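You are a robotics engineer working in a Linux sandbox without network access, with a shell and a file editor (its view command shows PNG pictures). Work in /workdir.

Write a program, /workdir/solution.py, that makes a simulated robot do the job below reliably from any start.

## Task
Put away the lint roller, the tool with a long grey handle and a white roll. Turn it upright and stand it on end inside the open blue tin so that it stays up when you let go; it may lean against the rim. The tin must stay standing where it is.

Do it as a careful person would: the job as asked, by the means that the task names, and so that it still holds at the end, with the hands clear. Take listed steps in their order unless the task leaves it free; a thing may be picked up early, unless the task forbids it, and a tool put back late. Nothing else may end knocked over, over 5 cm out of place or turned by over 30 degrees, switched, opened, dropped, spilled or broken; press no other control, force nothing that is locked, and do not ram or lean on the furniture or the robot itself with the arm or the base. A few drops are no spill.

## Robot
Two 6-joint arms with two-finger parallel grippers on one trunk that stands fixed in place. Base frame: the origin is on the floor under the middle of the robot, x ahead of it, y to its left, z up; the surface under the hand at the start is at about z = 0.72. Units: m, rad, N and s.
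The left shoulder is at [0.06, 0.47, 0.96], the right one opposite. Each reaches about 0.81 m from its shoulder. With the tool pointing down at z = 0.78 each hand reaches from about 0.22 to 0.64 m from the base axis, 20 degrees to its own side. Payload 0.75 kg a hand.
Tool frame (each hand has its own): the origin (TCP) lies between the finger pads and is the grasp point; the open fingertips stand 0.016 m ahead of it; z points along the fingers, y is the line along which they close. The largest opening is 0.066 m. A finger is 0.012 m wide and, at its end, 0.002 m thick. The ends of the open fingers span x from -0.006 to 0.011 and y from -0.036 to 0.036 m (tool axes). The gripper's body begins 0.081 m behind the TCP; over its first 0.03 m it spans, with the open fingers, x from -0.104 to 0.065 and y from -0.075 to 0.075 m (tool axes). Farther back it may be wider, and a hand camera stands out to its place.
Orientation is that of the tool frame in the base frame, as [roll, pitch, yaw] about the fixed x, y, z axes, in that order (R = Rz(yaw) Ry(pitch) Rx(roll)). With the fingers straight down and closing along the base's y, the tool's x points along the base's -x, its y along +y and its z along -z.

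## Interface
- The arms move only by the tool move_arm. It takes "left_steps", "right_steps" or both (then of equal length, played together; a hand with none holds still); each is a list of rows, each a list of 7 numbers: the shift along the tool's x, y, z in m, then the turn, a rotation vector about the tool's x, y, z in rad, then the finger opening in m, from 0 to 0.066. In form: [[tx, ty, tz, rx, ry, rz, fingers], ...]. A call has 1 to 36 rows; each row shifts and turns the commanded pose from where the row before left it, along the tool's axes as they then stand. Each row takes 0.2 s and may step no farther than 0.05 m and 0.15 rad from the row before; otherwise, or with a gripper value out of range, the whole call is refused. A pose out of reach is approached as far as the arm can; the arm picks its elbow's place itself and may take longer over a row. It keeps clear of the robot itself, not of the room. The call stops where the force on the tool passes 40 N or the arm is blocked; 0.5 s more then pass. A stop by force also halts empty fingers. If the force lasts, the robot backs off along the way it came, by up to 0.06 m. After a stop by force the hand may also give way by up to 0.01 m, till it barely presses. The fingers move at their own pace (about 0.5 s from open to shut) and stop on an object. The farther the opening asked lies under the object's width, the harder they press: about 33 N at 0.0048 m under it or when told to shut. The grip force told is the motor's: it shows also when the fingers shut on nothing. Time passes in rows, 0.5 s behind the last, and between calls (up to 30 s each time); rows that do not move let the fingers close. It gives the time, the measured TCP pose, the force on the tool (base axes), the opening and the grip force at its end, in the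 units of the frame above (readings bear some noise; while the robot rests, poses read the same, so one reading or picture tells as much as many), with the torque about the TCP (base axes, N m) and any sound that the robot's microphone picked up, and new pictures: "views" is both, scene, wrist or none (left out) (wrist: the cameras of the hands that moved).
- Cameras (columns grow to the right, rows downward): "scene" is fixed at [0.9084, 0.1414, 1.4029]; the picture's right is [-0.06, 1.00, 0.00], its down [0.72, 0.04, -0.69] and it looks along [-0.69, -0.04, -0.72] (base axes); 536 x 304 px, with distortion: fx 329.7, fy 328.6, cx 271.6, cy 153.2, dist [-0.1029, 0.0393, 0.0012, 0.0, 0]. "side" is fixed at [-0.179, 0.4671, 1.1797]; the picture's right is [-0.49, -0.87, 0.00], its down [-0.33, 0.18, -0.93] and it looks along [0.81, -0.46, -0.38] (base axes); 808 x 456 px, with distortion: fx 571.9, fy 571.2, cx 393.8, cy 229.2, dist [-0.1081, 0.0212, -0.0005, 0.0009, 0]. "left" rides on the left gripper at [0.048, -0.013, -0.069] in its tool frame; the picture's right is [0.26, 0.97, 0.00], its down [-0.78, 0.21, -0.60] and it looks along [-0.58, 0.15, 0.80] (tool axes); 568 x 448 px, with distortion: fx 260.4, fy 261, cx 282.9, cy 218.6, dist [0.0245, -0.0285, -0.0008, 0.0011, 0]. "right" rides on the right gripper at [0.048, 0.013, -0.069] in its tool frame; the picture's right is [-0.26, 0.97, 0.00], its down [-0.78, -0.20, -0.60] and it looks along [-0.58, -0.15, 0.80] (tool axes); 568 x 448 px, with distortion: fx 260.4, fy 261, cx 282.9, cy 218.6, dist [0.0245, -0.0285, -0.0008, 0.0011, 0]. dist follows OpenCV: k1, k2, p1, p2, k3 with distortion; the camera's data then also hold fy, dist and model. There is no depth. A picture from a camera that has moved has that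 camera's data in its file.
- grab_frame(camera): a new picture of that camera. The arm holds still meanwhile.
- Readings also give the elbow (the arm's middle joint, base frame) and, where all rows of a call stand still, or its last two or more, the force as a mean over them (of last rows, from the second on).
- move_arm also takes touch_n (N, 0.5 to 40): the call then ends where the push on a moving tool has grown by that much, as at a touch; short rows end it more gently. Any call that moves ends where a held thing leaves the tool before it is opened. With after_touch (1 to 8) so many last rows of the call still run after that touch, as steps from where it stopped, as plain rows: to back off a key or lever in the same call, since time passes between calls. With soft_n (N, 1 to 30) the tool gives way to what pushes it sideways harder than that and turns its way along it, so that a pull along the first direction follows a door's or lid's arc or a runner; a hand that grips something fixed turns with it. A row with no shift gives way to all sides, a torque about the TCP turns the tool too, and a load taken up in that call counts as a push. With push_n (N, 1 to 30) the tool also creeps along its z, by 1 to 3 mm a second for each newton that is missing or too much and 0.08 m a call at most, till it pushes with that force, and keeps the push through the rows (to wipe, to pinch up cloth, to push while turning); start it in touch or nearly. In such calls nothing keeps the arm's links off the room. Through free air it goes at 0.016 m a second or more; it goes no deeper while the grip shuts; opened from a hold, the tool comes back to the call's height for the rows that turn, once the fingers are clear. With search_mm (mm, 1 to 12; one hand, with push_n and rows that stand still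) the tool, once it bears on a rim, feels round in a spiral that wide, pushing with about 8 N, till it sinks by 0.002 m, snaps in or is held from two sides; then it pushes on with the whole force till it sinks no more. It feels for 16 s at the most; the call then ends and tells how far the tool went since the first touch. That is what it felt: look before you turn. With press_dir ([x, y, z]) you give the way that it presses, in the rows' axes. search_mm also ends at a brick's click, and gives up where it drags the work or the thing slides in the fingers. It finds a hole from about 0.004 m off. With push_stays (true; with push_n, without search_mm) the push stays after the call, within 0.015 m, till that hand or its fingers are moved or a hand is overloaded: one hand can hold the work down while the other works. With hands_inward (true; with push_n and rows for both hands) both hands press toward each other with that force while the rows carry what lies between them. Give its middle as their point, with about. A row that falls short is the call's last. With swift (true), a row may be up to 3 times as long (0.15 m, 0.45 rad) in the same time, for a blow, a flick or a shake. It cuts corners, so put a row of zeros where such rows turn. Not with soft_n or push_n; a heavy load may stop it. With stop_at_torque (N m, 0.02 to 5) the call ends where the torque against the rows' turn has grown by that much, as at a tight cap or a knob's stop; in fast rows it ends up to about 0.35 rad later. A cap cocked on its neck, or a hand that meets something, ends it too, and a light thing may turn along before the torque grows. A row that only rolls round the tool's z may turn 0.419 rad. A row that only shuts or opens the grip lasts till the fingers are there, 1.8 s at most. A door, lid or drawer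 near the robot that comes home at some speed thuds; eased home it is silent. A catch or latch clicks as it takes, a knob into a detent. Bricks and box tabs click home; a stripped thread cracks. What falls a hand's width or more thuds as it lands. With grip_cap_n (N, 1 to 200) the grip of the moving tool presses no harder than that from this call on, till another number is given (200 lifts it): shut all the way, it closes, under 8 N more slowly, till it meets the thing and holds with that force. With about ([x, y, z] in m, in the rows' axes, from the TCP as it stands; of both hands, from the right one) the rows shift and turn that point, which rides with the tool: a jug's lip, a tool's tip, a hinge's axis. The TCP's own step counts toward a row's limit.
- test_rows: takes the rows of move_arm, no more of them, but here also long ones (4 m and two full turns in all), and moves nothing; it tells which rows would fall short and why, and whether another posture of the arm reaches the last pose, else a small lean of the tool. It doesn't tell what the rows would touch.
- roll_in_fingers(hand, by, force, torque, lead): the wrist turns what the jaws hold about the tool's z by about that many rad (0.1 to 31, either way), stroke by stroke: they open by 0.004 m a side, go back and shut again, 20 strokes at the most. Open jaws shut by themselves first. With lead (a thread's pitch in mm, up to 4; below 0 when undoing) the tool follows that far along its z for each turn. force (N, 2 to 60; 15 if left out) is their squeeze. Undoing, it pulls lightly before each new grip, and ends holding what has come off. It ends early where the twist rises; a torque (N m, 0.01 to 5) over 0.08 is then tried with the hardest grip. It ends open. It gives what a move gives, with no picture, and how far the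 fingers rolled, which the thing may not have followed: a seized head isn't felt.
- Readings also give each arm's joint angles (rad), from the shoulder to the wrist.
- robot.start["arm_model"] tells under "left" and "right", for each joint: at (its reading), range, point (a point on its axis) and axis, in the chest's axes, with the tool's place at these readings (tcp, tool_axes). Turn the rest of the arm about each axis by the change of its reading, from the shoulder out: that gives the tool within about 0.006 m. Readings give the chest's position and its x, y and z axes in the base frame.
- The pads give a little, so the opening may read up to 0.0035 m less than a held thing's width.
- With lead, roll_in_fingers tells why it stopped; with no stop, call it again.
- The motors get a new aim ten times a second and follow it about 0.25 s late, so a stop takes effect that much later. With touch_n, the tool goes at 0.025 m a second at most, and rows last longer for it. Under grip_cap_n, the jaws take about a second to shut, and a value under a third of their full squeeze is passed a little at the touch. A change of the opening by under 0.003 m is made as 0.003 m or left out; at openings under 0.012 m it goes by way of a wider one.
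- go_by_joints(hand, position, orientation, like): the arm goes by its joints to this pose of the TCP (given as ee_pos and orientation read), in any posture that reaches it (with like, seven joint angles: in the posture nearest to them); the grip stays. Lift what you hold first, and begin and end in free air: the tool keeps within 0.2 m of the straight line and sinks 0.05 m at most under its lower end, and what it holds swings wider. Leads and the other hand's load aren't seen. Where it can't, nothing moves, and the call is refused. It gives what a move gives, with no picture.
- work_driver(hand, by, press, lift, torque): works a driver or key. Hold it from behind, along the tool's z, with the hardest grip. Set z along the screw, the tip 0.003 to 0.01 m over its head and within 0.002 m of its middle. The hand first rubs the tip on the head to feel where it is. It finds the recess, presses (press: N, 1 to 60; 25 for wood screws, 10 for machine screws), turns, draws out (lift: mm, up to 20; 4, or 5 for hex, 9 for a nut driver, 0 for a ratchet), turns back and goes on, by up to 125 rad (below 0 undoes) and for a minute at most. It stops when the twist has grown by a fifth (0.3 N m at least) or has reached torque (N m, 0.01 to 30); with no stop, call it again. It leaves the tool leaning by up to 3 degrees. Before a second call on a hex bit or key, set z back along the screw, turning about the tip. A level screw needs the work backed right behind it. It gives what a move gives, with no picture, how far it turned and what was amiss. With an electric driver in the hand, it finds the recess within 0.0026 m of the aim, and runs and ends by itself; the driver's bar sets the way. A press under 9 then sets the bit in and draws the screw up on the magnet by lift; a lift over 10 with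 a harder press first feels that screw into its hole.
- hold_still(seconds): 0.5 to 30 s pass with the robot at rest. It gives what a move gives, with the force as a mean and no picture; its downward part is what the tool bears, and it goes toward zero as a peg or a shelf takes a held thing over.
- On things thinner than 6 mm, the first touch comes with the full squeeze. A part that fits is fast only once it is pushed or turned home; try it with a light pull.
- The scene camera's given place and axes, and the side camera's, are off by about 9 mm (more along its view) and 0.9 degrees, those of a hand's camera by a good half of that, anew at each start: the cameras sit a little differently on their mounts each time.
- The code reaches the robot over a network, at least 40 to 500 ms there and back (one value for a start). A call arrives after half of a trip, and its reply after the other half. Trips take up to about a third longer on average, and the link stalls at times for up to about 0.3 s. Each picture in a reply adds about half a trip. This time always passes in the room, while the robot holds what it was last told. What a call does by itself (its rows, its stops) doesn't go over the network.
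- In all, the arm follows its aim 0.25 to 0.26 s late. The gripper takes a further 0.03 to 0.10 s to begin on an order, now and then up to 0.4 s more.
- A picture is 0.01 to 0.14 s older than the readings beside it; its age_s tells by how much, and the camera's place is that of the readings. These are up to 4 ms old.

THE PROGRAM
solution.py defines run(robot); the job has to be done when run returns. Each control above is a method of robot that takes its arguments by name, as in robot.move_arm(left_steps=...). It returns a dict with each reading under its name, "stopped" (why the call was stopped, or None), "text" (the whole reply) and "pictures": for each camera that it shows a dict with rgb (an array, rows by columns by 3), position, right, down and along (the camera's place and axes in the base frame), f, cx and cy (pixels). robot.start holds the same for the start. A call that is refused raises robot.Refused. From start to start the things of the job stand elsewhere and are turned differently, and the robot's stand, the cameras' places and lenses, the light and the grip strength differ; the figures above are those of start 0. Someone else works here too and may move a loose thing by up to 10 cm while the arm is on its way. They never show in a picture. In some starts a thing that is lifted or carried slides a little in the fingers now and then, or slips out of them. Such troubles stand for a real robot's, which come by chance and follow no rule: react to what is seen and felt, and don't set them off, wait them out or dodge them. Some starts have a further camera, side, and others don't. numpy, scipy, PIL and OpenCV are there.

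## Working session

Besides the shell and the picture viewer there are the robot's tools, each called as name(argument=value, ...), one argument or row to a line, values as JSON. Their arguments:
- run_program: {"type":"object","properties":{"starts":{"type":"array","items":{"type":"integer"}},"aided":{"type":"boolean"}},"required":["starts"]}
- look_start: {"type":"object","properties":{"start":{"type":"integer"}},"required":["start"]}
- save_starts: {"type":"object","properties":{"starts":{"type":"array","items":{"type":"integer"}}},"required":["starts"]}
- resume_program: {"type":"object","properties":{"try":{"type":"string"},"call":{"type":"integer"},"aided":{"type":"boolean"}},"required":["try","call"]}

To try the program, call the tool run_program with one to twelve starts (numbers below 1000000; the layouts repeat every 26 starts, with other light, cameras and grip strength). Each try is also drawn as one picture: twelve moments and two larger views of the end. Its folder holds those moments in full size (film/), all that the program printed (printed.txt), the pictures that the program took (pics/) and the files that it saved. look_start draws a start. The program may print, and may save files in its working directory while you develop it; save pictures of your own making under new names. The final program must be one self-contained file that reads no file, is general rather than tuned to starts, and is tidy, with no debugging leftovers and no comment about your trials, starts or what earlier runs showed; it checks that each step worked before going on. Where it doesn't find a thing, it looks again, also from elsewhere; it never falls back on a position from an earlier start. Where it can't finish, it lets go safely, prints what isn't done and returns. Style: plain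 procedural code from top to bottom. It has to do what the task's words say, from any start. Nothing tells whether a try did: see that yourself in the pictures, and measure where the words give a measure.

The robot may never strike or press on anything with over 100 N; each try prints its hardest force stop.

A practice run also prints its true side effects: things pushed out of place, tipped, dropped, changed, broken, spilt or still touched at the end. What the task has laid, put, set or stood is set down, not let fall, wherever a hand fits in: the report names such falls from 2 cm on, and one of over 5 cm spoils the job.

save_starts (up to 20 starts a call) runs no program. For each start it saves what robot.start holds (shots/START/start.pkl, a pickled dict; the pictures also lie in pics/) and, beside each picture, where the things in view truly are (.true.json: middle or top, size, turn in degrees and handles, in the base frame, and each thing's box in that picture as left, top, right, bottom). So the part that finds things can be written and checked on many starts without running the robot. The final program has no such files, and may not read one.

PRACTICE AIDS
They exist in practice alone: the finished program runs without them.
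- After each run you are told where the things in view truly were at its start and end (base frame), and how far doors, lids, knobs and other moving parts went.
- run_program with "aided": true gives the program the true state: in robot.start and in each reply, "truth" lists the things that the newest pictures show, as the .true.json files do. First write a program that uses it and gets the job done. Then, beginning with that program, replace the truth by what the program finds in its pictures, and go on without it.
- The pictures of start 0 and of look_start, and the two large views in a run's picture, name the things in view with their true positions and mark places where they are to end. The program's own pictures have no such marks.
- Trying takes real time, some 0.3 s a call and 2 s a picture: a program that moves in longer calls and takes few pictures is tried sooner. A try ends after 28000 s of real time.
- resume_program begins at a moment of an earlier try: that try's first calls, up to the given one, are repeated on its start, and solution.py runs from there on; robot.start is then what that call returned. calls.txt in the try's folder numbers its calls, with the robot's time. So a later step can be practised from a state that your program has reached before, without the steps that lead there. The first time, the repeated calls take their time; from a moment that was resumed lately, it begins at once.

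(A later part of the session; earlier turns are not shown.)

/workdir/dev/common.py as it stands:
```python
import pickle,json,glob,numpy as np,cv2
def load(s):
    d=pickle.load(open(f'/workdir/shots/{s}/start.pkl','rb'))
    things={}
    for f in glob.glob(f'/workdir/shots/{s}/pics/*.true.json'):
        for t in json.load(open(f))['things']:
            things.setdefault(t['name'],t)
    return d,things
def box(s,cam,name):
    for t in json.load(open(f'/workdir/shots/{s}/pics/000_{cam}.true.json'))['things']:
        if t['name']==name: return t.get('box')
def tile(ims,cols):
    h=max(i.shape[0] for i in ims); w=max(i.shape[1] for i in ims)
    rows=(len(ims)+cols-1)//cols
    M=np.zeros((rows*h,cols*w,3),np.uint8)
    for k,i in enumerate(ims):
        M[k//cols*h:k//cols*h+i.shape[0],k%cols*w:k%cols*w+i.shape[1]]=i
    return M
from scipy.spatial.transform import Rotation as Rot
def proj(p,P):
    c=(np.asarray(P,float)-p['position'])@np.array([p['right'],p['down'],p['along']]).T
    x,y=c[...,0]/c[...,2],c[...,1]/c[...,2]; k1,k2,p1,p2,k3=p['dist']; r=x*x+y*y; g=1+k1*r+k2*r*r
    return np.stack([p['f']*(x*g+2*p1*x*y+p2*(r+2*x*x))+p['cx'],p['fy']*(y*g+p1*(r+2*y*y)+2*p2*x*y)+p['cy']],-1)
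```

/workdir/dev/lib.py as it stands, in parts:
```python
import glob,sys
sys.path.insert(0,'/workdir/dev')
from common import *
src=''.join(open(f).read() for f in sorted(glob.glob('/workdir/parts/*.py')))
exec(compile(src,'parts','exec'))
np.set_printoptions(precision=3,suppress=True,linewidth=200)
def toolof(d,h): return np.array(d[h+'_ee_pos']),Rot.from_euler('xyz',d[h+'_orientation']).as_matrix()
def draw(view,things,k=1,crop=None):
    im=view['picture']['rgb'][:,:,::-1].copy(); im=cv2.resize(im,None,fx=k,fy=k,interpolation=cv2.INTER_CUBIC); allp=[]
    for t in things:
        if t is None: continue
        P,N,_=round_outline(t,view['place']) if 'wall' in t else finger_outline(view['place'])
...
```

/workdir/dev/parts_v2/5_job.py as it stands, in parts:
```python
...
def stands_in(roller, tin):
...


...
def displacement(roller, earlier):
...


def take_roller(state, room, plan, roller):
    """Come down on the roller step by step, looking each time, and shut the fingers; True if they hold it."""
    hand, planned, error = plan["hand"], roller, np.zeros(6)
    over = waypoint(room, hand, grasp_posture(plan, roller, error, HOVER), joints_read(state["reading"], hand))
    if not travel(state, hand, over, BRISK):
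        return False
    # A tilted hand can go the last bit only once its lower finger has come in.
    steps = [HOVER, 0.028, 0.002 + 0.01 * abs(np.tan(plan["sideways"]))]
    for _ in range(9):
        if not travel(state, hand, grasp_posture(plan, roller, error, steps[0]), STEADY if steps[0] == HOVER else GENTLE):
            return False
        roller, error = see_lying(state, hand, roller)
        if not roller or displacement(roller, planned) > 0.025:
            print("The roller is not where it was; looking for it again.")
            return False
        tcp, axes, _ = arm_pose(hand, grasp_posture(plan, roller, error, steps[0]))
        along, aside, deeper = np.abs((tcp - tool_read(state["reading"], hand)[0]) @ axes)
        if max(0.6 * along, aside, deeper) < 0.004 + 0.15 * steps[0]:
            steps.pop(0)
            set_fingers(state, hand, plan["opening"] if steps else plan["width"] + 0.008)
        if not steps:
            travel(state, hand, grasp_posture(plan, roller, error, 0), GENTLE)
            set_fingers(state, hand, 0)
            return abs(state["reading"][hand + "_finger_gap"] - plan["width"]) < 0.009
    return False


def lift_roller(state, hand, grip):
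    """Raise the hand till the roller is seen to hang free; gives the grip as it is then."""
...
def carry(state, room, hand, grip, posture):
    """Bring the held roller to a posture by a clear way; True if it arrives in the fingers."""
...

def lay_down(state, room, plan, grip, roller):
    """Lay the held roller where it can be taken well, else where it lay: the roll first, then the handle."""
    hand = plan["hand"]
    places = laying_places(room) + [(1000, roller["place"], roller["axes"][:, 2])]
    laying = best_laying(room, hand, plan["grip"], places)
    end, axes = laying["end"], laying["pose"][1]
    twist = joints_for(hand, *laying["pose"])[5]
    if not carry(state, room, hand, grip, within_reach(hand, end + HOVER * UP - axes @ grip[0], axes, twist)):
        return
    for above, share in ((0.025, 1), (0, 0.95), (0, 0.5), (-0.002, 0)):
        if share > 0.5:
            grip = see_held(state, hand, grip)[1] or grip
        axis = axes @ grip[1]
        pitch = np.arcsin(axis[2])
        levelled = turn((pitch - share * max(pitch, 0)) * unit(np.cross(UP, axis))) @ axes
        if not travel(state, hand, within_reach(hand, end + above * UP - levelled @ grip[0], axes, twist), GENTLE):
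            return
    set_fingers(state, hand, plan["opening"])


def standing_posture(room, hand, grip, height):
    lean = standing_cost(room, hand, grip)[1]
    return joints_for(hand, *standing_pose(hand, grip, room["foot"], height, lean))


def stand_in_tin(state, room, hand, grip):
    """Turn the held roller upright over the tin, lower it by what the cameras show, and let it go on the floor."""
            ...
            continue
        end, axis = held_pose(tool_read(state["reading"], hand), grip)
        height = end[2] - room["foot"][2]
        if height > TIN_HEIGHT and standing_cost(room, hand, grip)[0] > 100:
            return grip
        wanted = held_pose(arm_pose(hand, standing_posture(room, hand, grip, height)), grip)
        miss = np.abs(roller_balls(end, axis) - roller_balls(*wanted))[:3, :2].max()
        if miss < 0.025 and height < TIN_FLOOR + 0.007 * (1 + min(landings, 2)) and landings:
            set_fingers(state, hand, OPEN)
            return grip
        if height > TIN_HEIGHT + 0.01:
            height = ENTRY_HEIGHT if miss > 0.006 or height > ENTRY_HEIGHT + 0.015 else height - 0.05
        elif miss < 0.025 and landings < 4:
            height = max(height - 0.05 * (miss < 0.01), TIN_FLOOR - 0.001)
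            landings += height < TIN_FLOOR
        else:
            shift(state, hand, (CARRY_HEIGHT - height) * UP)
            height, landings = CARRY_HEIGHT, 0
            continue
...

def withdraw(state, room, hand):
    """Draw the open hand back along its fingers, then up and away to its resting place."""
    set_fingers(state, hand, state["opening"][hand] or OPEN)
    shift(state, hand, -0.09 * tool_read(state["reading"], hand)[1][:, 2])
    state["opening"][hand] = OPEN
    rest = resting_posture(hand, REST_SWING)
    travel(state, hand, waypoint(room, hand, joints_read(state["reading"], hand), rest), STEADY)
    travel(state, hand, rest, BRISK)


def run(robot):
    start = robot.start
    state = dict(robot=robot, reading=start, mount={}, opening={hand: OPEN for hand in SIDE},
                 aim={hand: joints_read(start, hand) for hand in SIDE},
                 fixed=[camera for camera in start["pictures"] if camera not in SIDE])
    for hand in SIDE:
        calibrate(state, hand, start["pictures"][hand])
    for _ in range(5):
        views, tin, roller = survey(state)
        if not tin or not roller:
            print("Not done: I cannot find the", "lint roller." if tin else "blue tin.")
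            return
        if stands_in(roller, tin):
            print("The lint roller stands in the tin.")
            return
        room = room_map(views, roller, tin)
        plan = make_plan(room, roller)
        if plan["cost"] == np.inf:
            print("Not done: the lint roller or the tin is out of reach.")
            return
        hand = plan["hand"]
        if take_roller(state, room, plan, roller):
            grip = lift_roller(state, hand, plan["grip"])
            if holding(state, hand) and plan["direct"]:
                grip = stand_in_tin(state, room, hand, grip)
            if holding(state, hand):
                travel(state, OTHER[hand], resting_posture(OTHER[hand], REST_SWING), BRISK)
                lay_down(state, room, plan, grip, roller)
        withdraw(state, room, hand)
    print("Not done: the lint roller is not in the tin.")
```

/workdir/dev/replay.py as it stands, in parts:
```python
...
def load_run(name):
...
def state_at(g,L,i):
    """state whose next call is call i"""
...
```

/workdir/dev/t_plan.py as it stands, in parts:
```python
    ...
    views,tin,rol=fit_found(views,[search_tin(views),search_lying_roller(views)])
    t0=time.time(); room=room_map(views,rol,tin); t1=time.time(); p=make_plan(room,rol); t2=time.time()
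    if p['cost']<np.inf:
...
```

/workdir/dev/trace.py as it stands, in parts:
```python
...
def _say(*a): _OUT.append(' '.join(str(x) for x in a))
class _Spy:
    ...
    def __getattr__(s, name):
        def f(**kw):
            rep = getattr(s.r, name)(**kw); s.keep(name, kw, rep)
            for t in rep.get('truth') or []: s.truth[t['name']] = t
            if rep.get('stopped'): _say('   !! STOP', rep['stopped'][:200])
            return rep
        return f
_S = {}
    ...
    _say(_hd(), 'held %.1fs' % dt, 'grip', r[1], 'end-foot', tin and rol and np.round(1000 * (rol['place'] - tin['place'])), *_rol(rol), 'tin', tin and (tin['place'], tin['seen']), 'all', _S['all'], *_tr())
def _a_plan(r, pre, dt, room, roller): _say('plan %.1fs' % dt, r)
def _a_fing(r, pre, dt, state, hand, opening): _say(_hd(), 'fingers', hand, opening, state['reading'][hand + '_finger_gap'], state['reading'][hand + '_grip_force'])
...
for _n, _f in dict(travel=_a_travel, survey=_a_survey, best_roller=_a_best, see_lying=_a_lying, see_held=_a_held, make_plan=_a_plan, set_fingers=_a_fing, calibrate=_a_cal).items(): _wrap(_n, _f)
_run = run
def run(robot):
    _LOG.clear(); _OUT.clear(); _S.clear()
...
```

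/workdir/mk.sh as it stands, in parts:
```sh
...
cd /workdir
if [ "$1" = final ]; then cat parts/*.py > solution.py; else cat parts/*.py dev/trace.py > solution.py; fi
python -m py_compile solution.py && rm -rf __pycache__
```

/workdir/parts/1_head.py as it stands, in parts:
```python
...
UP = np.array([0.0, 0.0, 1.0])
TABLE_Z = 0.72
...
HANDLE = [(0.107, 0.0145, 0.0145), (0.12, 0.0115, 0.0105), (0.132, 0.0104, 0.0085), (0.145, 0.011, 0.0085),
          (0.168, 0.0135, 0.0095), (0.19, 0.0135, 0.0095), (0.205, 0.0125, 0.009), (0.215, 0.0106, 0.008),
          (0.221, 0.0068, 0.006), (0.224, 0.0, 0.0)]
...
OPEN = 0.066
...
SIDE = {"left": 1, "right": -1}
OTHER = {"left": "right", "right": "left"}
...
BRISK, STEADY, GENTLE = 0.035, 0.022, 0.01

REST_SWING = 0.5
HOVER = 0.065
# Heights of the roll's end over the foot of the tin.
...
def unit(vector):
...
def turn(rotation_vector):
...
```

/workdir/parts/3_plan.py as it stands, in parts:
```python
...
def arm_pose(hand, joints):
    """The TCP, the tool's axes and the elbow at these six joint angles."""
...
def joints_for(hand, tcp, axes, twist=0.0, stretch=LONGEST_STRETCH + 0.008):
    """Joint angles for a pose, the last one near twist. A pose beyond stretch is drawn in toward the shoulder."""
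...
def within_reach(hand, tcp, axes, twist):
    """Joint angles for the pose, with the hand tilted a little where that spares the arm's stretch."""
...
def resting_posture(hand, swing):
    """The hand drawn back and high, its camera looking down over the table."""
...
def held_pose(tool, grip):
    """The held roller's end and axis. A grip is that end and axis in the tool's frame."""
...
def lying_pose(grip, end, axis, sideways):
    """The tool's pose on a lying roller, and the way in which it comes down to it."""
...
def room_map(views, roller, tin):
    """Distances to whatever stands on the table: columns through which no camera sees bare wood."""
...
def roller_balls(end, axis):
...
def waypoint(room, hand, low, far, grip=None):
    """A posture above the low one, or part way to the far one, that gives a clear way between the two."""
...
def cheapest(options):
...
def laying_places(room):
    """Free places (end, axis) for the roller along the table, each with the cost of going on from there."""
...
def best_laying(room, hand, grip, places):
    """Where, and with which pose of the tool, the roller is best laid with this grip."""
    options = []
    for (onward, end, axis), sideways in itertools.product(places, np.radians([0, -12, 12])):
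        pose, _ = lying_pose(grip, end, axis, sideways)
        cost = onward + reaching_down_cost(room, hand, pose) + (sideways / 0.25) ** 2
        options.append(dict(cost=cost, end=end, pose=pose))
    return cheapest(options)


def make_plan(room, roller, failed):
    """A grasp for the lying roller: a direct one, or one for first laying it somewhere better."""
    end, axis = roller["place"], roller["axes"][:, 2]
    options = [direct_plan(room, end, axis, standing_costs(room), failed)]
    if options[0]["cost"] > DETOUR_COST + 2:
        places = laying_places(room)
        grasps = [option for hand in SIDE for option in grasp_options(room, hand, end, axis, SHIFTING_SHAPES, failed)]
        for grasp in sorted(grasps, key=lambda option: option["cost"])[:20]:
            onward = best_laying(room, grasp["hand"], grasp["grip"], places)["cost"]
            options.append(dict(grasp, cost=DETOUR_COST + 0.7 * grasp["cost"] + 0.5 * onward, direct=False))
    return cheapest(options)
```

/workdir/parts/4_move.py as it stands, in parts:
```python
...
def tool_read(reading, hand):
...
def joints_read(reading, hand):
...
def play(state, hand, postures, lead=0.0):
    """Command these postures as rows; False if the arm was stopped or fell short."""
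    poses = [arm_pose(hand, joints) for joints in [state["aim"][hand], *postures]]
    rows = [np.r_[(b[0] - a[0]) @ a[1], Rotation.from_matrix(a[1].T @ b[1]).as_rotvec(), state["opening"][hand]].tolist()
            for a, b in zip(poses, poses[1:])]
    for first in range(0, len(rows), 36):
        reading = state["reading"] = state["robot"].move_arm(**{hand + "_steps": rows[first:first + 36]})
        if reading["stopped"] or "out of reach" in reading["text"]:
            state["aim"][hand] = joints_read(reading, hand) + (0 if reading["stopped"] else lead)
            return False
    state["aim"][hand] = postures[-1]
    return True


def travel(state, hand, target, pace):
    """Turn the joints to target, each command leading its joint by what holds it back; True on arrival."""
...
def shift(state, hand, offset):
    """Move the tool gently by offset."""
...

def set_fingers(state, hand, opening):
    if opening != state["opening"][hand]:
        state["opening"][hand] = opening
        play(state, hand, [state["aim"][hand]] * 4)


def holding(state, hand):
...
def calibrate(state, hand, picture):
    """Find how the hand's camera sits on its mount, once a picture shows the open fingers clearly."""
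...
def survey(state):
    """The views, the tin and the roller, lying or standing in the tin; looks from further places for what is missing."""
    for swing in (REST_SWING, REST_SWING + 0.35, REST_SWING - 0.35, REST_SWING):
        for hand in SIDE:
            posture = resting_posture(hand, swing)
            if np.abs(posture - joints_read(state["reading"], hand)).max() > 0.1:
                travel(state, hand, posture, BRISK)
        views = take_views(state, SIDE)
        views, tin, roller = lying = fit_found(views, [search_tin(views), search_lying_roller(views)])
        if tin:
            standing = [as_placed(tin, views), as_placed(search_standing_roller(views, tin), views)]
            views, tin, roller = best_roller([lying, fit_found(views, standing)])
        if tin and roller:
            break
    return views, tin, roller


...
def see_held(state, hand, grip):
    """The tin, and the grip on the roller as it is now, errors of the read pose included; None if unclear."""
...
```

```bash
cd /workdir && cat > dev/sub.py <<'E'
def sub(p,pairs):
    s=open(p).read()
    for a,b in pairs:
        if isinstance(a,tuple): a=s[s.index(a[0]):s.index(a[1]) if a[1] else None]
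        assert s.count(a)==1,(p,a)
        s=s.replace(a,b)
    open(p,'w').write(s)
E
python - <<'E'
import sys; sys.path.insert(0,'dev')
from sub import sub
sub('parts/3_plan.py',[
('''    return cheapest(options)


def make_plan''','''    return cheapest(options)


def make_plan'''),
('''direct=False))
    return cheapest(options)''','''direct=False))
    return dict(cheapest(options), roller=roller)'''),
])
sub('parts/5_job.py',[
('def take_roller(state, room, plan, roller):','def take_roller(state, room, plan):'),
('''    hand, planned, error = plan["hand"], roller, np.zeros(6)
''','''    hand, roller, error, height_errors = plan["hand"], plan["roller"], np.zeros(6), []
'''),
('displacement(roller, planned) > 0.025','displacement(roller, plan["roller"]) > 0.025'),
('''            return False
        tcp, axes, _ = arm_pose(hand, grasp_posture''','''            return False
        height_errors.append(error[2])
        error[2] = np.mean(height_errors)
        tcp, axes, _ = arm_pose(hand, grasp_posture'''),
('''            return abs(state["reading"][hand + "_finger_gap"] - plan["width"]) < 0.009''','''            return holding(state, hand) and state["reading"][hand + "_finger_gap"] < plan["width"] + 0.009'''),
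(('def lay_down(','def standing_posture'),'''def lay_down(state, room, plan, grip):
    """Lay the held roller where it can be taken well, else where it lay: the roll first, then the handle."""
    hand, end, axis = plan["hand"], plan["roller"]["place"], plan["roller"]["axes"][:, 2]
    back = dict(cost=1000, end=end, pose=lying_pose(plan["grip"], end, axis, plan["sideways"])[0])
    laying = cheapest([best_laying(room, hand, plan["grip"], laying_places(room)), back])
    end, axes = laying["end"], laying["pose"][1]
    twist = joints_for(hand, *laying["pose"])[5]
    if not carry(state, room, hand, grip, within_reach(hand, end + HOVER * UP - axes @ grip[0], axes, twist)):
        return
    for above, share in ((0.025, 1), (0, 0.95), (0, 0.5), (-0.002, 0)):
        if share > 0.5:
            grip = see_held(state, hand, grip)[1] or grip
        axis = axes @ grip[1]
        pitch = np.arcsin(axis[2])
        levelled = turn((pitch - share * max(pitch, 0)) * unit(np.cross(UP, axis))) @ axes
        posture = within_reach(hand, end + above * UP - levelled @ grip[0], axes, twist)
        if not holding(state, hand) or not travel(state, hand, posture, GENTLE):
            break
    if above <= 0:
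        set_fingers(state, hand, plan["opening"])


def let_go_safely(state, room, plan, grip):
    """Lay the roller down if it is still held; failing that, lower it on to the table where it is."""
    hand = plan["hand"]
    for _ in range(3):
        if holding(state, hand):
            rest(state, OTHER[hand], REST_SWING)
            lay_down(state, room, plan, grip)
    if holding(state, hand):
        balls = roller_balls(*held_pose(tool_read(state["reading"], hand), grip))
        shift(state, hand, (TABLE_Z - (balls[:, 2] - balls[:, 3]).min()) * UP)
    set_fingers(state, hand, state["opening"][hand] or OPEN)


'''),
('''            set_fingers(state, hand, OPEN)
            return grip''','''            set_fingers(state, hand, OPEN)
            room["top"] = HANDLE[-1][0]
            return grip'''),
(('def withdraw(',None),'''def withdraw(state, room, hand):
    """Draw the open hand back along its fingers, then up and away to its resting place."""
    for _ in range(2):
        if shift(state, hand, -0.09 * tool_read(state["reading"], hand)[1][:, 2]):
            break
    state["opening"][hand] = OPEN
    over = waypoint(room, hand, joints_read(state["reading"], hand), resting_posture(hand, REST_SWING))
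    travel(state, hand, over, STEADY)
    rest(state, hand, REST_SWING)


def run(robot):
    start = robot.start
    state = dict(robot=robot, reading=start, mount={}, opening={hand: OPEN for hand in SIDE},
                 aim={hand: joints_read(start, hand) for hand in SIDE},
                 fixed=[camera for camera in start["pictures"] if camera not in SIDE])
    for hand in SIDE:
        calibrate(state, hand, start["pictures"][hand])
    plans = []
    while True:
        views, tin, roller = survey(state)
        if not tin or not roller:
            print("Not done: I cannot find the", "lint roller." if tin else "blue tin.")
            return
        if stands_in(roller, tin):
            print("The lint roller stands in the tin.")
            return
        if len(plans) == MOST_ATTEMPTS:
            print("Not done: the lint roller is still not in the tin.")
            return
        room = room_map(views, roller, tin)
        plan = make_plan(room, roller, [plan for plan in plans if displacement(roller, plan["roller"]) < 0.025])
        if plan["cost"] == np.inf:
            print("Not done: the lint roller or the tin is out of reach.")
            return
        plans.append(plan)
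        hand, grip = plan["hand"], plan["grip"]
        if take_roller(state, room, plan):
            grip = lift_roller(state, hand, grip)
            if holding(state, hand) and plan["direct"]:
                grip = stand_in_tin(state, room, hand, grip)
            let_go_safely(state, room, plan, grip)
        set_fingers(state, hand, state["opening"][hand] or plan["opening"])
        withdraw(state, room, hand)
'''),
('''* UP)
    set_fingers(state, hand, state["opening"][hand] or OPEN)
''','''* UP)
'''),
])
sub('parts/1_head.py',[('REST_SWING = 0.5\n','MOST_ATTEMPTS = 9\nREST_SWING = 0.5\n')])
sub('parts/4_move.py',[
('def set_fingers(','''def rest(state, hand, swing):
    posture = resting_posture(hand, swing)
    if np.abs(posture - joints_read(state["reading"], hand)).max() > 0.1:
        travel(state, hand, posture, BRISK)


def set_fingers('''),
('''            posture = resting_posture(hand, swing)
            if np.abs(posture - joints_read(state["reading"], hand)).max() > 0.1:
                travel(state, hand, posture, BRISK)
        views''','''            rest(state, hand, swing)
        views'''),
])
sub('dev/trace.py',[("def _a_plan(r, pre, dt, room, roller): _say('plan %.1fs' % dt, r)","def _a_plan(r, pre, dt, room, roller, failed): _say('plan %.1fs' % dt, 'cost %.1f' % r['cost'], *([r['hand'], 'shape', np.array(r['shape']) * [1, 57.3, 1], 'side %.0f' % np.degrees(r['sideways']), 'twist %.2f' % r['twist'], 'direct', r['direct'], 'failed', len(failed)] if 'hand' in r else []))"),
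("            return rep\n","            if 'out of reach' in rep['text']: _say('   !! SHORT', [l for l in rep['text'].split('\\n') if 'out of reach' in l])\n            return rep\n"),
("_run = run\n","MOST_ATTEMPTS = 6\n_run = run\n")])
sub('dev/t_plan.py',[('make_plan(room,rol)','make_plan(room,rol,[])')])
E
./mk.sh; cd dev; python t_plan.py 24 26; python t_plan.py 10 11; python t_plan.py 16 17
```

```text
24 l cost 1.1 st 0.155 sl 16 fl 1 side 0 q [-0.069  0.56  -2.944] str 0.467 clr 0.045 stand [0.52 0.  ] path rol 0.030 arm 0.091 top 0.23 over 0.01 None 0.3 0.1s
25 l cost 46.0 st 0.140 sl 0 fl -1 side 0 q [0.013 0.813 1.583] str 0.460 clr 0.043 stand [104.49   0.05] path rol 0.037 arm 0.047 top 0.20 over -0.00 (np.float64(78.1), array([0.504, 0.246, 0.745])) 1.8 0.1s
10 r cost 6.9 st 0.140 sl 26 fl 1 side 30 q [0.465 0.52  1.52 ] str 0.569 clr 0.030 stand [0. 0.] path rol 0.032 arm 0.046 top 0.18 over -0.00 None 0.2 0.1s
16 l cost 1.2 st 0.155 sl 16 fl 1 side 0 q [0.014 0.616 3.102] str 0.497 clr 0.030 stand [0.52 0.  ] path rol 0.028 arm 0.072 top 0.18 over -0.00 None 0.3 0.1s
```

run_program(
  starts=[1,25,2,8,12,17],
  aided=true,
)

```text
start 1: the program ran to its end; ended at 96 s after 71 calls; force stops 0; side effects: none; picture: runs/009_start1/film.png
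truly, at the start (base frame, m): lint roller middle [0.435, 0.211, 0.746], turned -34.0 degrees; tin pegs top [0.573, -0.023, 0.724], turned -115.0 degrees; radio tuning knob middle [0.46, 0.444, 0.776], turned to 0.0 degrees (shut 0.0, open 270.0); radio volume knob middle [0.455, 0.491, 0.776], turned to 0.0 degrees (shut 0.0, open 270.0); pegs tin middle [0.573, -0.023, 0.775], turned -115.0 degrees; radio middle [0.501, 0.548, 0.816], turned -84.0 degrees; hand vacuum power button middle [0.648, -0.372, 0.872], slid to -0.0 (shut 0.0, open 0.002); hand vacuum middle [0.64, -0.292, 0.796], turned -84.0 degrees
truly, at the end (base frame, m): lint roller middle [0.574, -0.024, 0.832], turned 132.0 degrees; tin pegs top [0.573, -0.023, 0.724], turned -115.0 degrees; radio tuning knob middle [0.46, 0.444, 0.776], turned to 0.0 degrees (shut 0.0, open 270.0)
truly, parts that move: radio tuning knob turns from 0 (shut) to 270 (open) degrees: 0 at the start, 0 to 0 on the way, 0 at the end; radio volume knob turns from 0 (shut) to 270 (open) degrees: 0 at the start, 0 to 0 on the way, 0 at the end; hand vacuum power button slides from 0 (shut) to 2 (open) mm: -0 at the start, -0 to -0 on the way, -0 at the end
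The lint roller stands in the tin.

start 25: the program ran to its end; ended at 122 s after 88 calls; force stops 0; side effects: none; picture: runs/009_start25/film.png
truly, at the start (base frame, m): lint roller middle [0.454, 0.245, 0.746], turned -117.0 degrees; tin pegs top [0.458, -0.1, 0.724], turned -86.0 degrees; pegs tin middle [0.458, -0.1, 0.775], turned -86.0 degrees; radio tuning knob middle [0.409, 0.408, 0.776], turned to 0.0 degrees (shut 0.0, open 270.0); radio volume knob middle [0.404, 0.454, 0.776], turned to 0.0 degrees (shut 0.0, open 270.0); radio middle [0.449, 0.512, 0.816], turned -84.0 degrees
truly, at the end (base frame, m): lint roller middle [0.459, -0.101, 0.832], turned 64.0 degrees; tin pegs top [0.458, -0.1, 0.724], turned -86.0 degrees; radio tuning knob middle [0.409, 0.408, 0.776], turned to 0.0 degrees (shut 0.0, open 270.0); radio volume knob middle [0.404, 0.454, 0.776], turned to 0.0 degrees (shut 0.0, open 270.0); radio middle [0.449, 0.512, 0.816], turned -84.0 degrees
truly, parts that move: radio tuning knob turns from 0 (shut) to 270 (open) degrees: 0 at the start, 0 to 0 on the way, 0 at the end; radio volume knob turns from 0 (shut) to 270 (open) degrees: 0 at the start, 0 to 0 on the way, 0 at the end; hand vacuum power button slides from 0 (shut) to 2 (open) mm: -0 at the start, -0 to -0 on the way, -0 at the end
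The roller is not where it was; looking for it again.
The lint roller stands in the tin.

start 2: the program ran to its end; ended at 114 s after 83 calls; force stops 0; side effects: none; picture: runs/009_start2/film.png
truly, at the start (base frame, m): lint roller middle [0.462, 0.329, 0.746], turned -90.0 degrees; tin pegs top [0.426, -0.065, 0.724], turned 4.0 degrees; pegs tin middle [0.426, -0.065, 0.775], turned 4.0 degrees; radio tuning knob middle [0.537, 0.439, 0.776], turned to 0.0 degrees (shut 0.0, open 270.0); radio volume knob middle [0.536, 0.485, 0.776], turned to 0.0 degrees (shut 0.0, open 270.0); radio middle [0.587, 0.538, 0.816], turned -89.0 degrees; hand vacuum middle [0.645, -0.31, 0.796], turned -89.0 degrees
truly, at the end (base frame, m): lint roller middle [0.428, -0.064, 0.832], turned 120.0 degrees; tin pegs top [0.426, -0.065, 0.724], turned 4.0 degrees
truly, parts that move: radio tuning knob turns from 0 (shut) to 270 (open) degrees: 0 at the start, 0 to 0 on the way, 0 at the end; radio volume knob turns from 0 (shut) to 270 (open) degrees: 0 at the start, 0 to 0 on the way, 0 at the end; hand vacuum power button slides from 0 (shut) to 2 (open) mm: -0 at the start, -0 to -0 on the way, -0 at the end
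The roller is not where it was; looking for it again.
The lint roller stands in the tin.

start 8: the program ran to its end; ended at 118 s after 95 calls; force stops 0; side effects: none; picture: runs/009_start8/film.png
truly, at the start (base frame, m): lint roller middle [0.599, 0.217, 0.746], turned -109.0 degrees; tin pegs top [0.403, -0.015, 0.724], turned -19.0 degrees; radio tuning knob middle [0.538, 0.405, 0.776], turned to 0.0 degrees (shut 0.0, open 270.0); radio volume knob middle [0.538, 0.452, 0.776], turned to 0.0 degrees (shut 0.0, open 270.0); pegs tin middle [0.403, -0.015, 0.775], turned -19.0 degrees; radio middle [0.589, 0.504, 0.816], turned -90.0 degrees
truly, at the end (base frame, m): lint roller middle [0.404, -0.015, 0.832], turned 130.0 degrees; tin pegs top [0.403, -0.015, 0.724], turned -19.0 degrees
truly, parts that move: radio tuning knob turns from 0 (shut) to 270 (open) degrees: 0 at the start, 0 to 0 on the way, 0 at the end; radio volume knob turns from 0 (shut) to 270 (open) degrees: 0 at the start, 0 to 0 on the way, 0 at the end; hand vacuum power button slides from 0 (shut) to 2 (open) mm: -0 at the start, -0 to -0 on the way, -0 at the end
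The lint roller stands in the tin.

start 12: the program ran to its end; ended at 249 s after 160 calls; force stops 0; side effects: none; picture: runs/009_start12/film.png
truly, at the start (base frame, m): lint roller middle [0.581, 0.238, 0.746], turned -147.0 degrees; tin pegs top [0.613, -0.085, 0.724], turned -80.0 degrees; pegs tin middle [0.613, -0.085, 0.775], turned -80.0 degrees; hand vacuum power button middle [0.576, -0.445, 0.872], slid to -0.0 (shut 0.0, open 0.002); hand vacuum middle [0.583, -0.365, 0.796], turned -95.0 degrees
truly, at the end (base frame, m): lint roller middle [0.612, -0.085, 0.832], turned -138.0 degrees; tin pegs top [0.613, -0.085, 0.724], turned -80.0 degrees; hand vacuum power button middle [0.576, -0.445, 0.872], slid to -0.0 (shut 0.0, open 0.002)
truly, parts that move: hand vacuum power button slides from 0 (shut) to 2 (open) mm: -0 at the start, -0 to -0 on the way, -0 at the end; radio tuning knob turns from 0 (shut) to 270 (open) degrees: 0 at the start, 0 to 0 on the way, 0 at the end; radio volume knob turns from 0 (shut) to 270 (open) degrees: 0 at the start, 0 to 0 on the way, 0 at the end
The lint roller stands in the tin.

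start 17: the program ran to its end; ended at 176 s after 134 calls; force stops 0; side effects: none; picture: runs/009_start17/film.png
truly, at the start (base frame, m): lint roller middle [0.582, 0.365, 0.746], turned -169.0 degrees; tin pegs top [0.429, -0.018, 0.724], turned -74.0 degrees; pegs tin middle [0.429, -0.018, 0.775], turned -74.0 degrees; radio tuning knob middle [0.511, 0.478, 0.776], turned to 0.0 degrees (shut 0.0, open 270.0); radio volume knob middle [0.51, 0.525, 0.776], turned to 0.0 degrees (shut 0.0, open 270.0); radio middle [0.56, 0.578, 0.816], turned -89.0 degrees; hand vacuum power button middle [0.624, -0.35, 0.872], slid to -0.0 (shut 0.0, open 0.002)
truly, at the end (base frame, m): lint roller middle [0.432, -0.02, 0.832], turned 137.0 degrees; tin pegs top [0.429, -0.018, 0.724], turned -74.0 degrees
truly, parts that move: radio tuning knob turns from 0 (shut) to 270 (open) degrees: 0 at the start, 0 to 0 on the way, 0 at the end; radio volume knob turns from 0 (shut) to 270 (open) degrees: 0 at the start, 0 to 0 on the way, 0 at the end; hand vacuum power button slides from 0 (shut) to 2 (open) mm: -0 at the start, -0 to -0 on the way, -0 at the end
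The lint roller stands in the tin.
```

```bash
cd /workdir && cat > dev/brief.py <<'E'
import sys,re,numpy as np
def nums(s): return np.array([float(x) for x in re.findall(r'-?\d+\.?\d*(?:e-?\d+)?',s)])
for name in sys.argv[1:]:
    print('==',name); out=[]; Fm=(0,0); gap=None
    for l in open('/workdir/runs/%s/trace.txt'%name.split('/')[-1]):
        l=l.strip().replace('np.float64','').replace('array',''); w=l.split()
        if not w: continue
        tr=re.search(r'TRUE c (\[.*?\]) yaw (\S+) tilt (\S+)',l)
        if ' travel ' in l:
            m=re.search(r'F (\S+) st (\S+) gap (\S+)',l); Fm=max(Fm,(float(m[1]),float(m[2])))
            if float(m[3])<0.06: gap=m[3]
            dp=nums(re.search(r'dp (\[.*?\])',l)[1])
            if np.abs(dp).max()>14: print('  ',w[0],'travel',w[3],'dp',dp,'st',m[2])
        elif ' survey ' in l:
            c=re.search(r' c (\[.*?\]) ax (\[.*?\]) seen (\[.*?\])',l)
            print('  ',w[0],'survey',c and (nums(c[3]).astype(int),'err',np.round(1000*(nums(c[1])-nums(tr[1]))) if tr else ''),tr and tr[0],l[l.index('mounts'):] if len(l[l.index('mounts'):])<20 else '')
        elif ' lying ' in l:
            c=re.search(r'seen (\[.*?\]) err (\[.*?\])',l); print('  ',w[0],'lying',*( (nums(c[1]).astype(int),nums(c[2])) if c else ('None',)))
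        elif ' held ' in l and 'STOP' not in l:
            g=re.search(r'grip (.*?) end-foot (.*?) (c |None)',l); s=re.search(r'seen (\[.*?\])',l)
            if g[1]=='None': print('  ',w[0],'held NONE',s and nums(s[1]),tr and tr[0]); continue
            G=nums(g[1]); c=re.search(r' c (\[.*?\]) ax',l); t=re.search(r'tin \(\((\[.*?\])',l); tt=re.search(r'tilt \S+ tin (\[.*?\])',l)
            e=np.round(1000*(nums(c[1])-nums(t[1])-(nums(tr[1])-nums(tt[1])+[0,0,.055]))) if tr and tt else ''
            print('  ',w[0],'held slant %.0f st %.3f gap %s'%(np.degrees(-np.arcsin(G[5])),-G[:3]@G[3:],gap),'e-f',nums(g[2]).astype(int),'seen',nums(s[1]).astype(int),'relerr',e,tr and 'tilt '+tr[3])
        elif ' fingers ' in l:
            if w[4]=='0': print('  ',w[0],'shut',w[5],w[6])
        else: print('  ',re.sub(r'\s+',' ',l)[:200])
    print('   max F',Fm)
E
python dev/brief.py runs/009_*
```

```text
== runs/009_start1
   #7 survey (array([124,   0, 119,  75]), 'err', array([ 1., -9., -1.])) TRUE c [0.435, 0.211, 0.746] yaw -34.0 tilt 0 mounts ['right']
   plan 0.3s cost 2.3 left shape [0.14 8.001 1. ] side 0 twist 3.11 direct True failed 0
   #14 lying [ 82 104  74] [-2.5  0.2 -4.   0.7  1.7 -0.9]
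   #20 lying [82 93 64] [-2.3  0.  -3.8  0.8  1.5 -1.4]
   #25 lying [72 94 64] [-2.3 -0.2 -3.6  0.8  1.2 -1.3]
   #28 shut 0.022 33.0
   #33 held slant 9 st 0.139 gap 0.0219 e-f [-44 171  90] seen [92 90 84] relerr [ 3. -3.  1.] tilt 0
   #41 held slant 6 st 0.150 gap 0.0219 e-f [ -7   2 153] seen [ 70 103  75] relerr [-2.  1. -3.] tilt 86
   #46 held slant 6 st 0.150 gap 0.0219 e-f [ -1   1 133] seen [ 75 106  79] relerr [-1.  1. -3.] tilt 89
   #51 held slant 6 st 0.151 gap 0.0219 e-f [-1  1 79] seen [78 89 77] relerr [-1.  0. -4.] tilt 89
   #56 held slant 6 st 0.151 gap 0.0219 e-f [ 2 -1 31] seen [76 68 55] relerr [ 0.  0. -4.] tilt 90
   #61 held slant 6 st 0.149 gap 0.0219 e-f [ 0 -3  4] seen [69 57 54] relerr [-1.  1. -3.] tilt 90
   #71 survey (array([11, 10, 77, 33]), 'err', array([-16.,  -3.,  -4.])) TRUE c [0.574, -0.024, 0.832] yaw 132.0 tilt 90 
   max F (21.0, 0.516)
== runs/009_start12
   #7 survey (array([128, 117, 131, 108]), 'err', array([-1., -4., -1.])) TRUE c [0.581, 0.238, 0.746] yaw -147.0 tilt 0 
   plan 0.7s cost 9.8 left shape [ 0.14 -20.001 1. ] side -10 twist -1.22 direct False failed 0
   #13 lying [ 68 131  89] [ 1.   1.3 -3.2 -0.7  1.8  0.7]
   #19 lying [ 69 108  81] [ 1.4  1.9 -3.2 -1.   2.   0.8]
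   #24 lying [66 98 70] [ 1.1  2.  -3.  -0.9  1.5  0.9]
   #27 shut 0.024 32.3
   !! STOP stopped in row 11 (left hand): the held thing left the tool; the commanded pose is now the measured one
   #37 survey (array([128, 116, 133, 103]), 'err', array([-1., -4., -1.])) TRUE c [0.587, 0.235, 0.746] yaw -149.0 tilt 0 
   plan 0.7s cost 9.8 left shape [ 0.14 -20.001 -1. ] side -10 twist 1.94 direct False failed 1
   #43 lying [119 131  83] [ 1.6  1.3 -4.7 -1.8  3.5  0.4]
   #49 lying [112 113  76] [ 1.3  1.7 -4.5 -1.6  3.   0.6]
   #54 lying [84 97 62] [-0.1  0.9 -3.1 -1.1  1.8  0.9]
   #57 shut 0.0243 32.2
   #62 held slant -14 st 0.134 gap 0.024 e-f [-117  257   64] seen [ 99 108  76] relerr [-1. -4. -2.] tilt 9
   #69 held slant 2 st 0.137 gap 0.024 e-f [-26 219  67] seen [ 92 118  78] relerr [ 3.  2. -2.] tilt 31
   #74 held slant 2 st 0.137 gap 0.024 e-f [-34 232  51] seen [ 90 116  75] relerr [ 2.  1. -3.] tilt 32
   #86 survey (array([125, 127, 127, 112]), 'err', array([7., 0., 0.])) TRUE c [0.5, 0.071, 0.746] yaw 50.0 tilt 18 
   plan 0.2s cost 2.8 right shape [ 0.155 26.002 1. ] side 0 twist -3.11 direct True failed 0
   #93 lying [ 83 117 112] [ 0.1 -1.6 -2.8 -0.2 -0.3  0. ]
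   #99 lying [ 77 101 106] [ 0.3 -1.4 -1.1 -0.6  0.4  0.2]
   #104 lying [ 63 109 115] [-0.3 -1.1 -0.3 -0.3  0.3  0.1]
   #109 lying [ 71 102 112] [-0.  -0.8 -0.5 -0.6  0.5  0.2]
   #114 lying [ 65 106 116] [-0.2 -0.9 -0.3 -0.4  0.4  0.1]
   #117 shut 0.0245 32.6
   #122 held slant 27 st 0.159 gap 0.024 e-f [-38 233  72] seen [92 95 94] relerr [3. 3. 1.] tilt 15
   #130 held slant 30 st 0.156 gap 0.0232 e-f [  5   4 171] seen [ 56 110  78] relerr [ 0.  1. -4.] tilt 92
   #135 held slant 30 st 0.156 gap 0.0232 e-f [  0   3 131] seen [ 89 113  81] relerr [ 0.  0. -4.] tilt 90
   #140 held slant 30 st 0.158 gap 0.0232 e-f [-3 -1 71] seen [62 96 66] relerr [-1. -1. -5.] tilt 89
   #145 held slant 30 st 0.156 gap 0.0232 e-f [-1 -1 17] seen [59 74 58] relerr [-1.  0. -5.] tilt 89
   #150 held slant 30 st 0.155 gap 0.0232 e-f [0 1 0] seen [45 64 55] relerr [-1.  1. -3.] tilt 90
   #160 survey (array([ 1, 76, 70, 44]), 'err', array([ 1.,  4., -3.])) TRUE c [0.612, -0.085, 0.832] yaw -138.0 tilt 90 
   max F (35.0, 0.568)
== runs/009_start17
   #7 survey (array([121,   0, 129, 119]), 'err', array([ 8., -5., -1.])) TRUE c [0.582, 0.365, 0.746] yaw -169.0 tilt 0 mounts ['right']
   plan 1.8s cost 8.7 left shape [ 0.14 -20.001 -1. ] side 10 twist 2.45 direct False failed 0
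   #14 lying [131 122 120] [ 2.3 -5.  -1.4 -1.4 -1.6  0.6]
   #19 lying [131 129 118] [ 2.3 -5.1 -0.2 -1.3 -1.7  0.6]
   #25 lying [109 106 109] [ 2.9 -4.5 -1.6 -0.4 -1.2  0.3]
   #30 lying [73 96 98] [ 2.5 -3.4 -1.   0.3 -1.7  0.1]
   #33 shut 0.0245 26.9
   #38 held slant 4 st 0.137 gap 0.024 e-f [ 49 373  27] seen [ 64 104  82] relerr [-3.  2. -3.] tilt 22
   #43 held slant 4 st 0.137 gap 0.024 e-f [ 51 372  88] seen [ 39 111  84] relerr [-5.  4. -3.] tilt 22
   #50 held slant 9 st 0.133 gap 0.0235 e-f [ 75 299  80] seen [ 73 102  97] relerr [ 0.  5. -3.] tilt 28
   #55 held slant 8 st 0.134 gap 0.0235 e-f [ 69 319  50] seen [ 80 102 101] relerr [ 0.  3. -4.] tilt 28
   #67 survey (array([ 79, 122, 129, 125]), 'err', array([ 7.,  1., -1.])) TRUE c [0.419, 0.217, 0.746] yaw 52.0 tilt 18 
   plan 0.3s cost 0.6 left shape [ 0.14 26.002 1. ] side 0 twist 1.08 direct True failed 0
   #73 lying [ 71 115 123] [-0.1 -7.7 -5.7 -2.3 -0.1  0.2]
   #79 lying [ 69 100 109] [-0.7 -7.1 -5.5 -1.7  0.9  0.2]
   #84 lying [ 55 100  85] [-0.7 -5.8 -4.6 -1.7  1.5 -0.2]
   #87 shut 0.0218 27.2
   #92 held slant 29 st 0.126 gap 0.0218 e-f [ 66 316  87] seen [ 69 107 101] relerr [2. 3. 0.] tilt 18
   #99 held slant 30 st 0.126 gap 0.0218 e-f [-14 -15 163] seen [ 71 115 118] relerr [ 0.  0. -4.] tilt 90
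   #104 held slant 30 st 0.125 gap 0.0218 e-f [  7   2 134] seen [ 81 115 117] relerr [ 0.  1. -3.] tilt 90
   #109 held slant 30 st 0.125 gap 0.0218 e-f [ -3  -2 132] seen [ 79 112 117] relerr [-1.  0. -3.] tilt 90
   #114 held slant 30 st 0.125 gap 0.0218 e-f [ 1  3 80] seen [76 95 95] relerr [ 0.  0. -3.] tilt 89
   #119 held slant 30 st 0.125 gap 0.0218 e-f [-5  1 29] seen [69 75 80] relerr [ 1.  0. -3.] tilt 89
   #124 held slant 30 st 0.124 gap 0.0218 e-f [ 3 -3  6] seen [63 70 70] relerr [ 0.  0. -2.] tilt 90
   #134 survey (array([61, 66, 67, 76]), 'err', array([ 8., -3., -2.])) TRUE c [0.432, -0.02, 0.832] yaw 137.0 tilt 90 
   max F (21.0, 0.561)
== runs/009_start2
   #7 survey (array([125, 112, 104, 103]), 'err', array([ 1., -4., -1.])) TRUE c [0.462, 0.329, 0.746] yaw -90.0 tilt 0 
   plan 0.3s cost 3.7 left shape [ 0.14 26.002 1. ] side -10 twist -0.97 direct True failed 0
   #13 lying None
   #21 survey (array([129, 111, 115,  70]), 'err', array([ 3., -4., -1.])) TRUE c [0.491, 0.248, 0.746] yaw -91.0 tilt 0 
   plan 0.3s cost 2.2 left shape [0.14 8.001 1. ] side 0 twist -1.80 direct True failed 0
   #27 lying [ 87 100  79] [ 2.2  0.6 -3.9  0.5 -0.6  3.9]
   #33 lying [76 98 73] [ 2.2  0.1 -3.   0.7 -0.3  3.4]
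   #38 lying [60 82 76] [ 1.8 -0.1 -4.4  0.5  0.1  3.2]
   #41 shut 0.0216 33.6
   #46 held slant 7 st 0.140 gap 0.0216 e-f [ 62 204  85] seen [92 91 80] relerr [ 3.  0. -2.] tilt 0
   #53 held slant 9 st 0.138 gap 0.0216 e-f [ -8  -9 165] seen [ 82 114  66] relerr [ 0.  0. -3.] tilt 91
   #58 held slant 8 st 0.137 gap 0.0216 e-f [  2   3 133] seen [ 84 117  73] relerr [-2. -3. -3.] tilt 89
   #63 held slant 8 st 0.138 gap 0.0216 e-f [ 0  1 81] seen [86 95 60] relerr [-3. -4. -2.] tilt 90
   #68 held slant 9 st 0.139 gap 0.0216 e-f [ 0 -1 29] seen [77 70 63] relerr [-2. -3. -3.] tilt 90
   #73 held slant 9 st 0.139 gap 0.0216 e-f [ 0 -4  4] seen [67 53 62] relerr [-1. -3. -2.] tilt 90
   #83 survey (array([72, 68, 72, 74]), 'err', array([-2., -7., -2.])) TRUE c [0.428, -0.064, 0.832] yaw 120.0 tilt 90 
   max F (18.0, 0.469)
== runs/009_start25
   #7 survey (array([133, 111, 107, 122]), 'err', array([ 1., -5., -1.])) TRUE c [0.454, 0.245, 0.746] yaw -117.0 tilt 0 mounts ['right']
   plan 0.3s cost 3.2 left shape [0.14 8.001 1. ] side 10 twist -1.45 direct True failed 0
   #13 lying None
   #21 survey (array([122, 109, 110, 110]), 'err', array([ 0., -6., -1.])) TRUE c [0.497, 0.197, 0.746] yaw -123.0 tilt 54 
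   plan 0.3s cost 0.7 left shape [ 0.14 26.002 1. ] side 0 twist -1.17 direct True failed 0
   #27 lying [ 95  83 119] [ 1.7  0.2 -1.5 -1.8  0.8  2.8]
   #33 lying [ 72  83 105] [ 1.8  1.1 -1.2 -1.8  1.1  3.4]
   #38 lying [62 87 96] [ 2.3  1.2 -0.9 -2.   1.3  3.6]
   #43 lying [66 86 98] [ 2.3  1.2 -1.1 -1.9  1.3  3.6]
   #46 shut 0.0176 33.0
   #51 held slant 23 st 0.143 gap 0.0176 e-f [-21 204  84] seen [101  71 103] relerr [ 0. -3. -2.] tilt 55
   #58 held slant 26 st 0.139 gap 0.0178 e-f [ 10   0 166] seen [ 75 121  89] relerr [ 0.  3. -4.] tilt 91
   #63 held slant 26 st 0.138 gap 0.0178 e-f [ -3   3 129] seen [ 82 121  99] relerr [ 0.  2. -4.] tilt 89
   #68 held slant 25 st 0.138 gap 0.0178 e-f [-3 -1 74] seen [ 79 113  82] relerr [ 1.  1. -3.] tilt 90
   #73 held slant 26 st 0.138 gap 0.0176 e-f [ 0  0 21] seen [68 86 78] relerr [ 0.  2. -4.] tilt 89
   #78 held slant 25 st 0.137 gap 0.0176 e-f [1 0 3] seen [58 75 71] relerr [ 1.  1. -3.] tilt 90
   #88 survey (array([70, 71, 22, 78]), 'err', array([ 8., -1., -2.])) TRUE c [0.459, -0.101, 0.832] yaw 64.0 tilt 90 
   max F (23.0, 0.534)
== runs/009_start8
   #7 survey (array([125,  99, 130,  97]), 'err', array([ 5., -7.,  0.])) TRUE c [0.599, 0.217, 0.746] yaw -109.0 tilt 0 
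   plan 0.2s cost 6.9 left shape [0.14 0. 1. ] side -10 twist -1.64 direct True failed 0
   #14 lying [ 72 116  96] [ 3.7 -1.7 -1.4  0.2 -1.  -0.5]
   #20 lying [ 74 106  96] [ 3.9 -1.7 -0.6  0.4 -0.7 -0.4]
   #25 lying [ 66 110  95] [ 4.1 -1.8 -0.4  0.3 -0.2 -0.4]
   #28 shut 0.0227 32.6
   #33 held slant -1 st 0.146 gap 0.0227 e-f [162 125  84] seen [62 94 81] relerr [-2. -4.  0.] tilt 0
   #40 held slant -0 st 0.146 gap 0.0227 e-f [  6   6 165] seen [ 66 116  87] relerr [-1.  0. -3.] tilt 93
   #45 held slant -0 st 0.147 gap 0.0227 e-f [ -2   5 138] seen [ 72 117  88] relerr [-1.  0. -4.] tilt 93
   #50 held slant -0 st 0.146 gap 0.0227 e-f [ -2   0 133] seen [ 84 114  87] relerr [-2. -1. -3.] tilt 89
   #55 held slant -0 st 0.147 gap 0.0227 e-f [ -4   4 137] seen [ 75 116  94] relerr [-1.  0. -4.] tilt 93
   #60 held slant -0 st 0.146 gap 0.0227 e-f [  0   0 136] seen [ 78 114  89] relerr [-1. -1. -3.] tilt 90
   #65 held slant -0 st 0.147 gap 0.0227 e-f [ -3   6 133] seen [ 79 116  93] relerr [-1.  0. -4.] tilt 92
   #70 held slant -0 st 0.146 gap 0.0227 e-f [  0   1 133] seen [ 78 114  85] relerr [-2. -1. -3.] tilt 89
   #75 held slant -0 st 0.146 gap 0.0227 e-f [-1  0 83] seen [ 84 101  93] relerr [-1. -1. -3.] tilt 90
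   #80 held slant -0 st 0.147 gap 0.0227 e-f [-2 -1 32] seen [73 78 77] relerr [-1.  0. -3.] tilt 90
   #85 held slant 0 st 0.146 gap 0.0227 e-f [ 1 -1  4] seen [64 64 63] relerr [ 0.  0. -3.] tilt 90
   #95 survey (array([72, 67, 72, 74]), 'err', array([ 7., -3., -2.])) TRUE c [0.404, -0.015, 0.832] yaw 130.0 tilt 90 
   max F (32.0, 0.559)
```

```bash
cd /workdir/dev && cat > t_survey.py <<'E'
from lib import *
from replay import *
ims=[]
for a in sys.argv[1:]:
    name,i=a.split(':'); L=load_run(name); j=int(i)
    while L[j][0]!='hold_still': j-=1
    st=state_at(globals(),L,j); views,tin,rol=survey(st)
    print(a,tin['seen'],rol['seen'],[np.round(v['moved']*[1e3,1e3,1e3,57,57,57],1) for v in views])
    ims+=[cv2.resize(draw(v,[tin,rol]),(568,448)) for v in views[:3]]
cv2.imwrite('z.png',tile(ims,3))
E
python t_survey.py 009_start1:7 009_start1:71
```

```text
009_start1:7 [52. 58. 75. 69.] [124.   0. 119.  75.] [array([-2.2,  3.6, -0.2,  1.8,  1.9,  0.1]), array([-1. , -1. , -0.4, -5.9, -0.2,  0.2]), array([ 7.2, -2.4,  3.3, -0.2, -0.3,  0.6]), array([-2.6, -1. ,  1. , -0. ,  0.3,  0.1])]
009_start1:71 [26. 57. 67. 45.] [10.  9. 71. 32.] [array([ 1.1, -0.7, -1. , -0.3, -0.2,  0.9]), array([-1.2, -0.2, -1.2, -5.8, -0.9,  1.8]), array([ 2.9,  0.9,  2.3,  0.1, -0.2,  0.1]), array([-3.5, -0.4, -2.2, -0.1, -0.1,  0.3])]
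```

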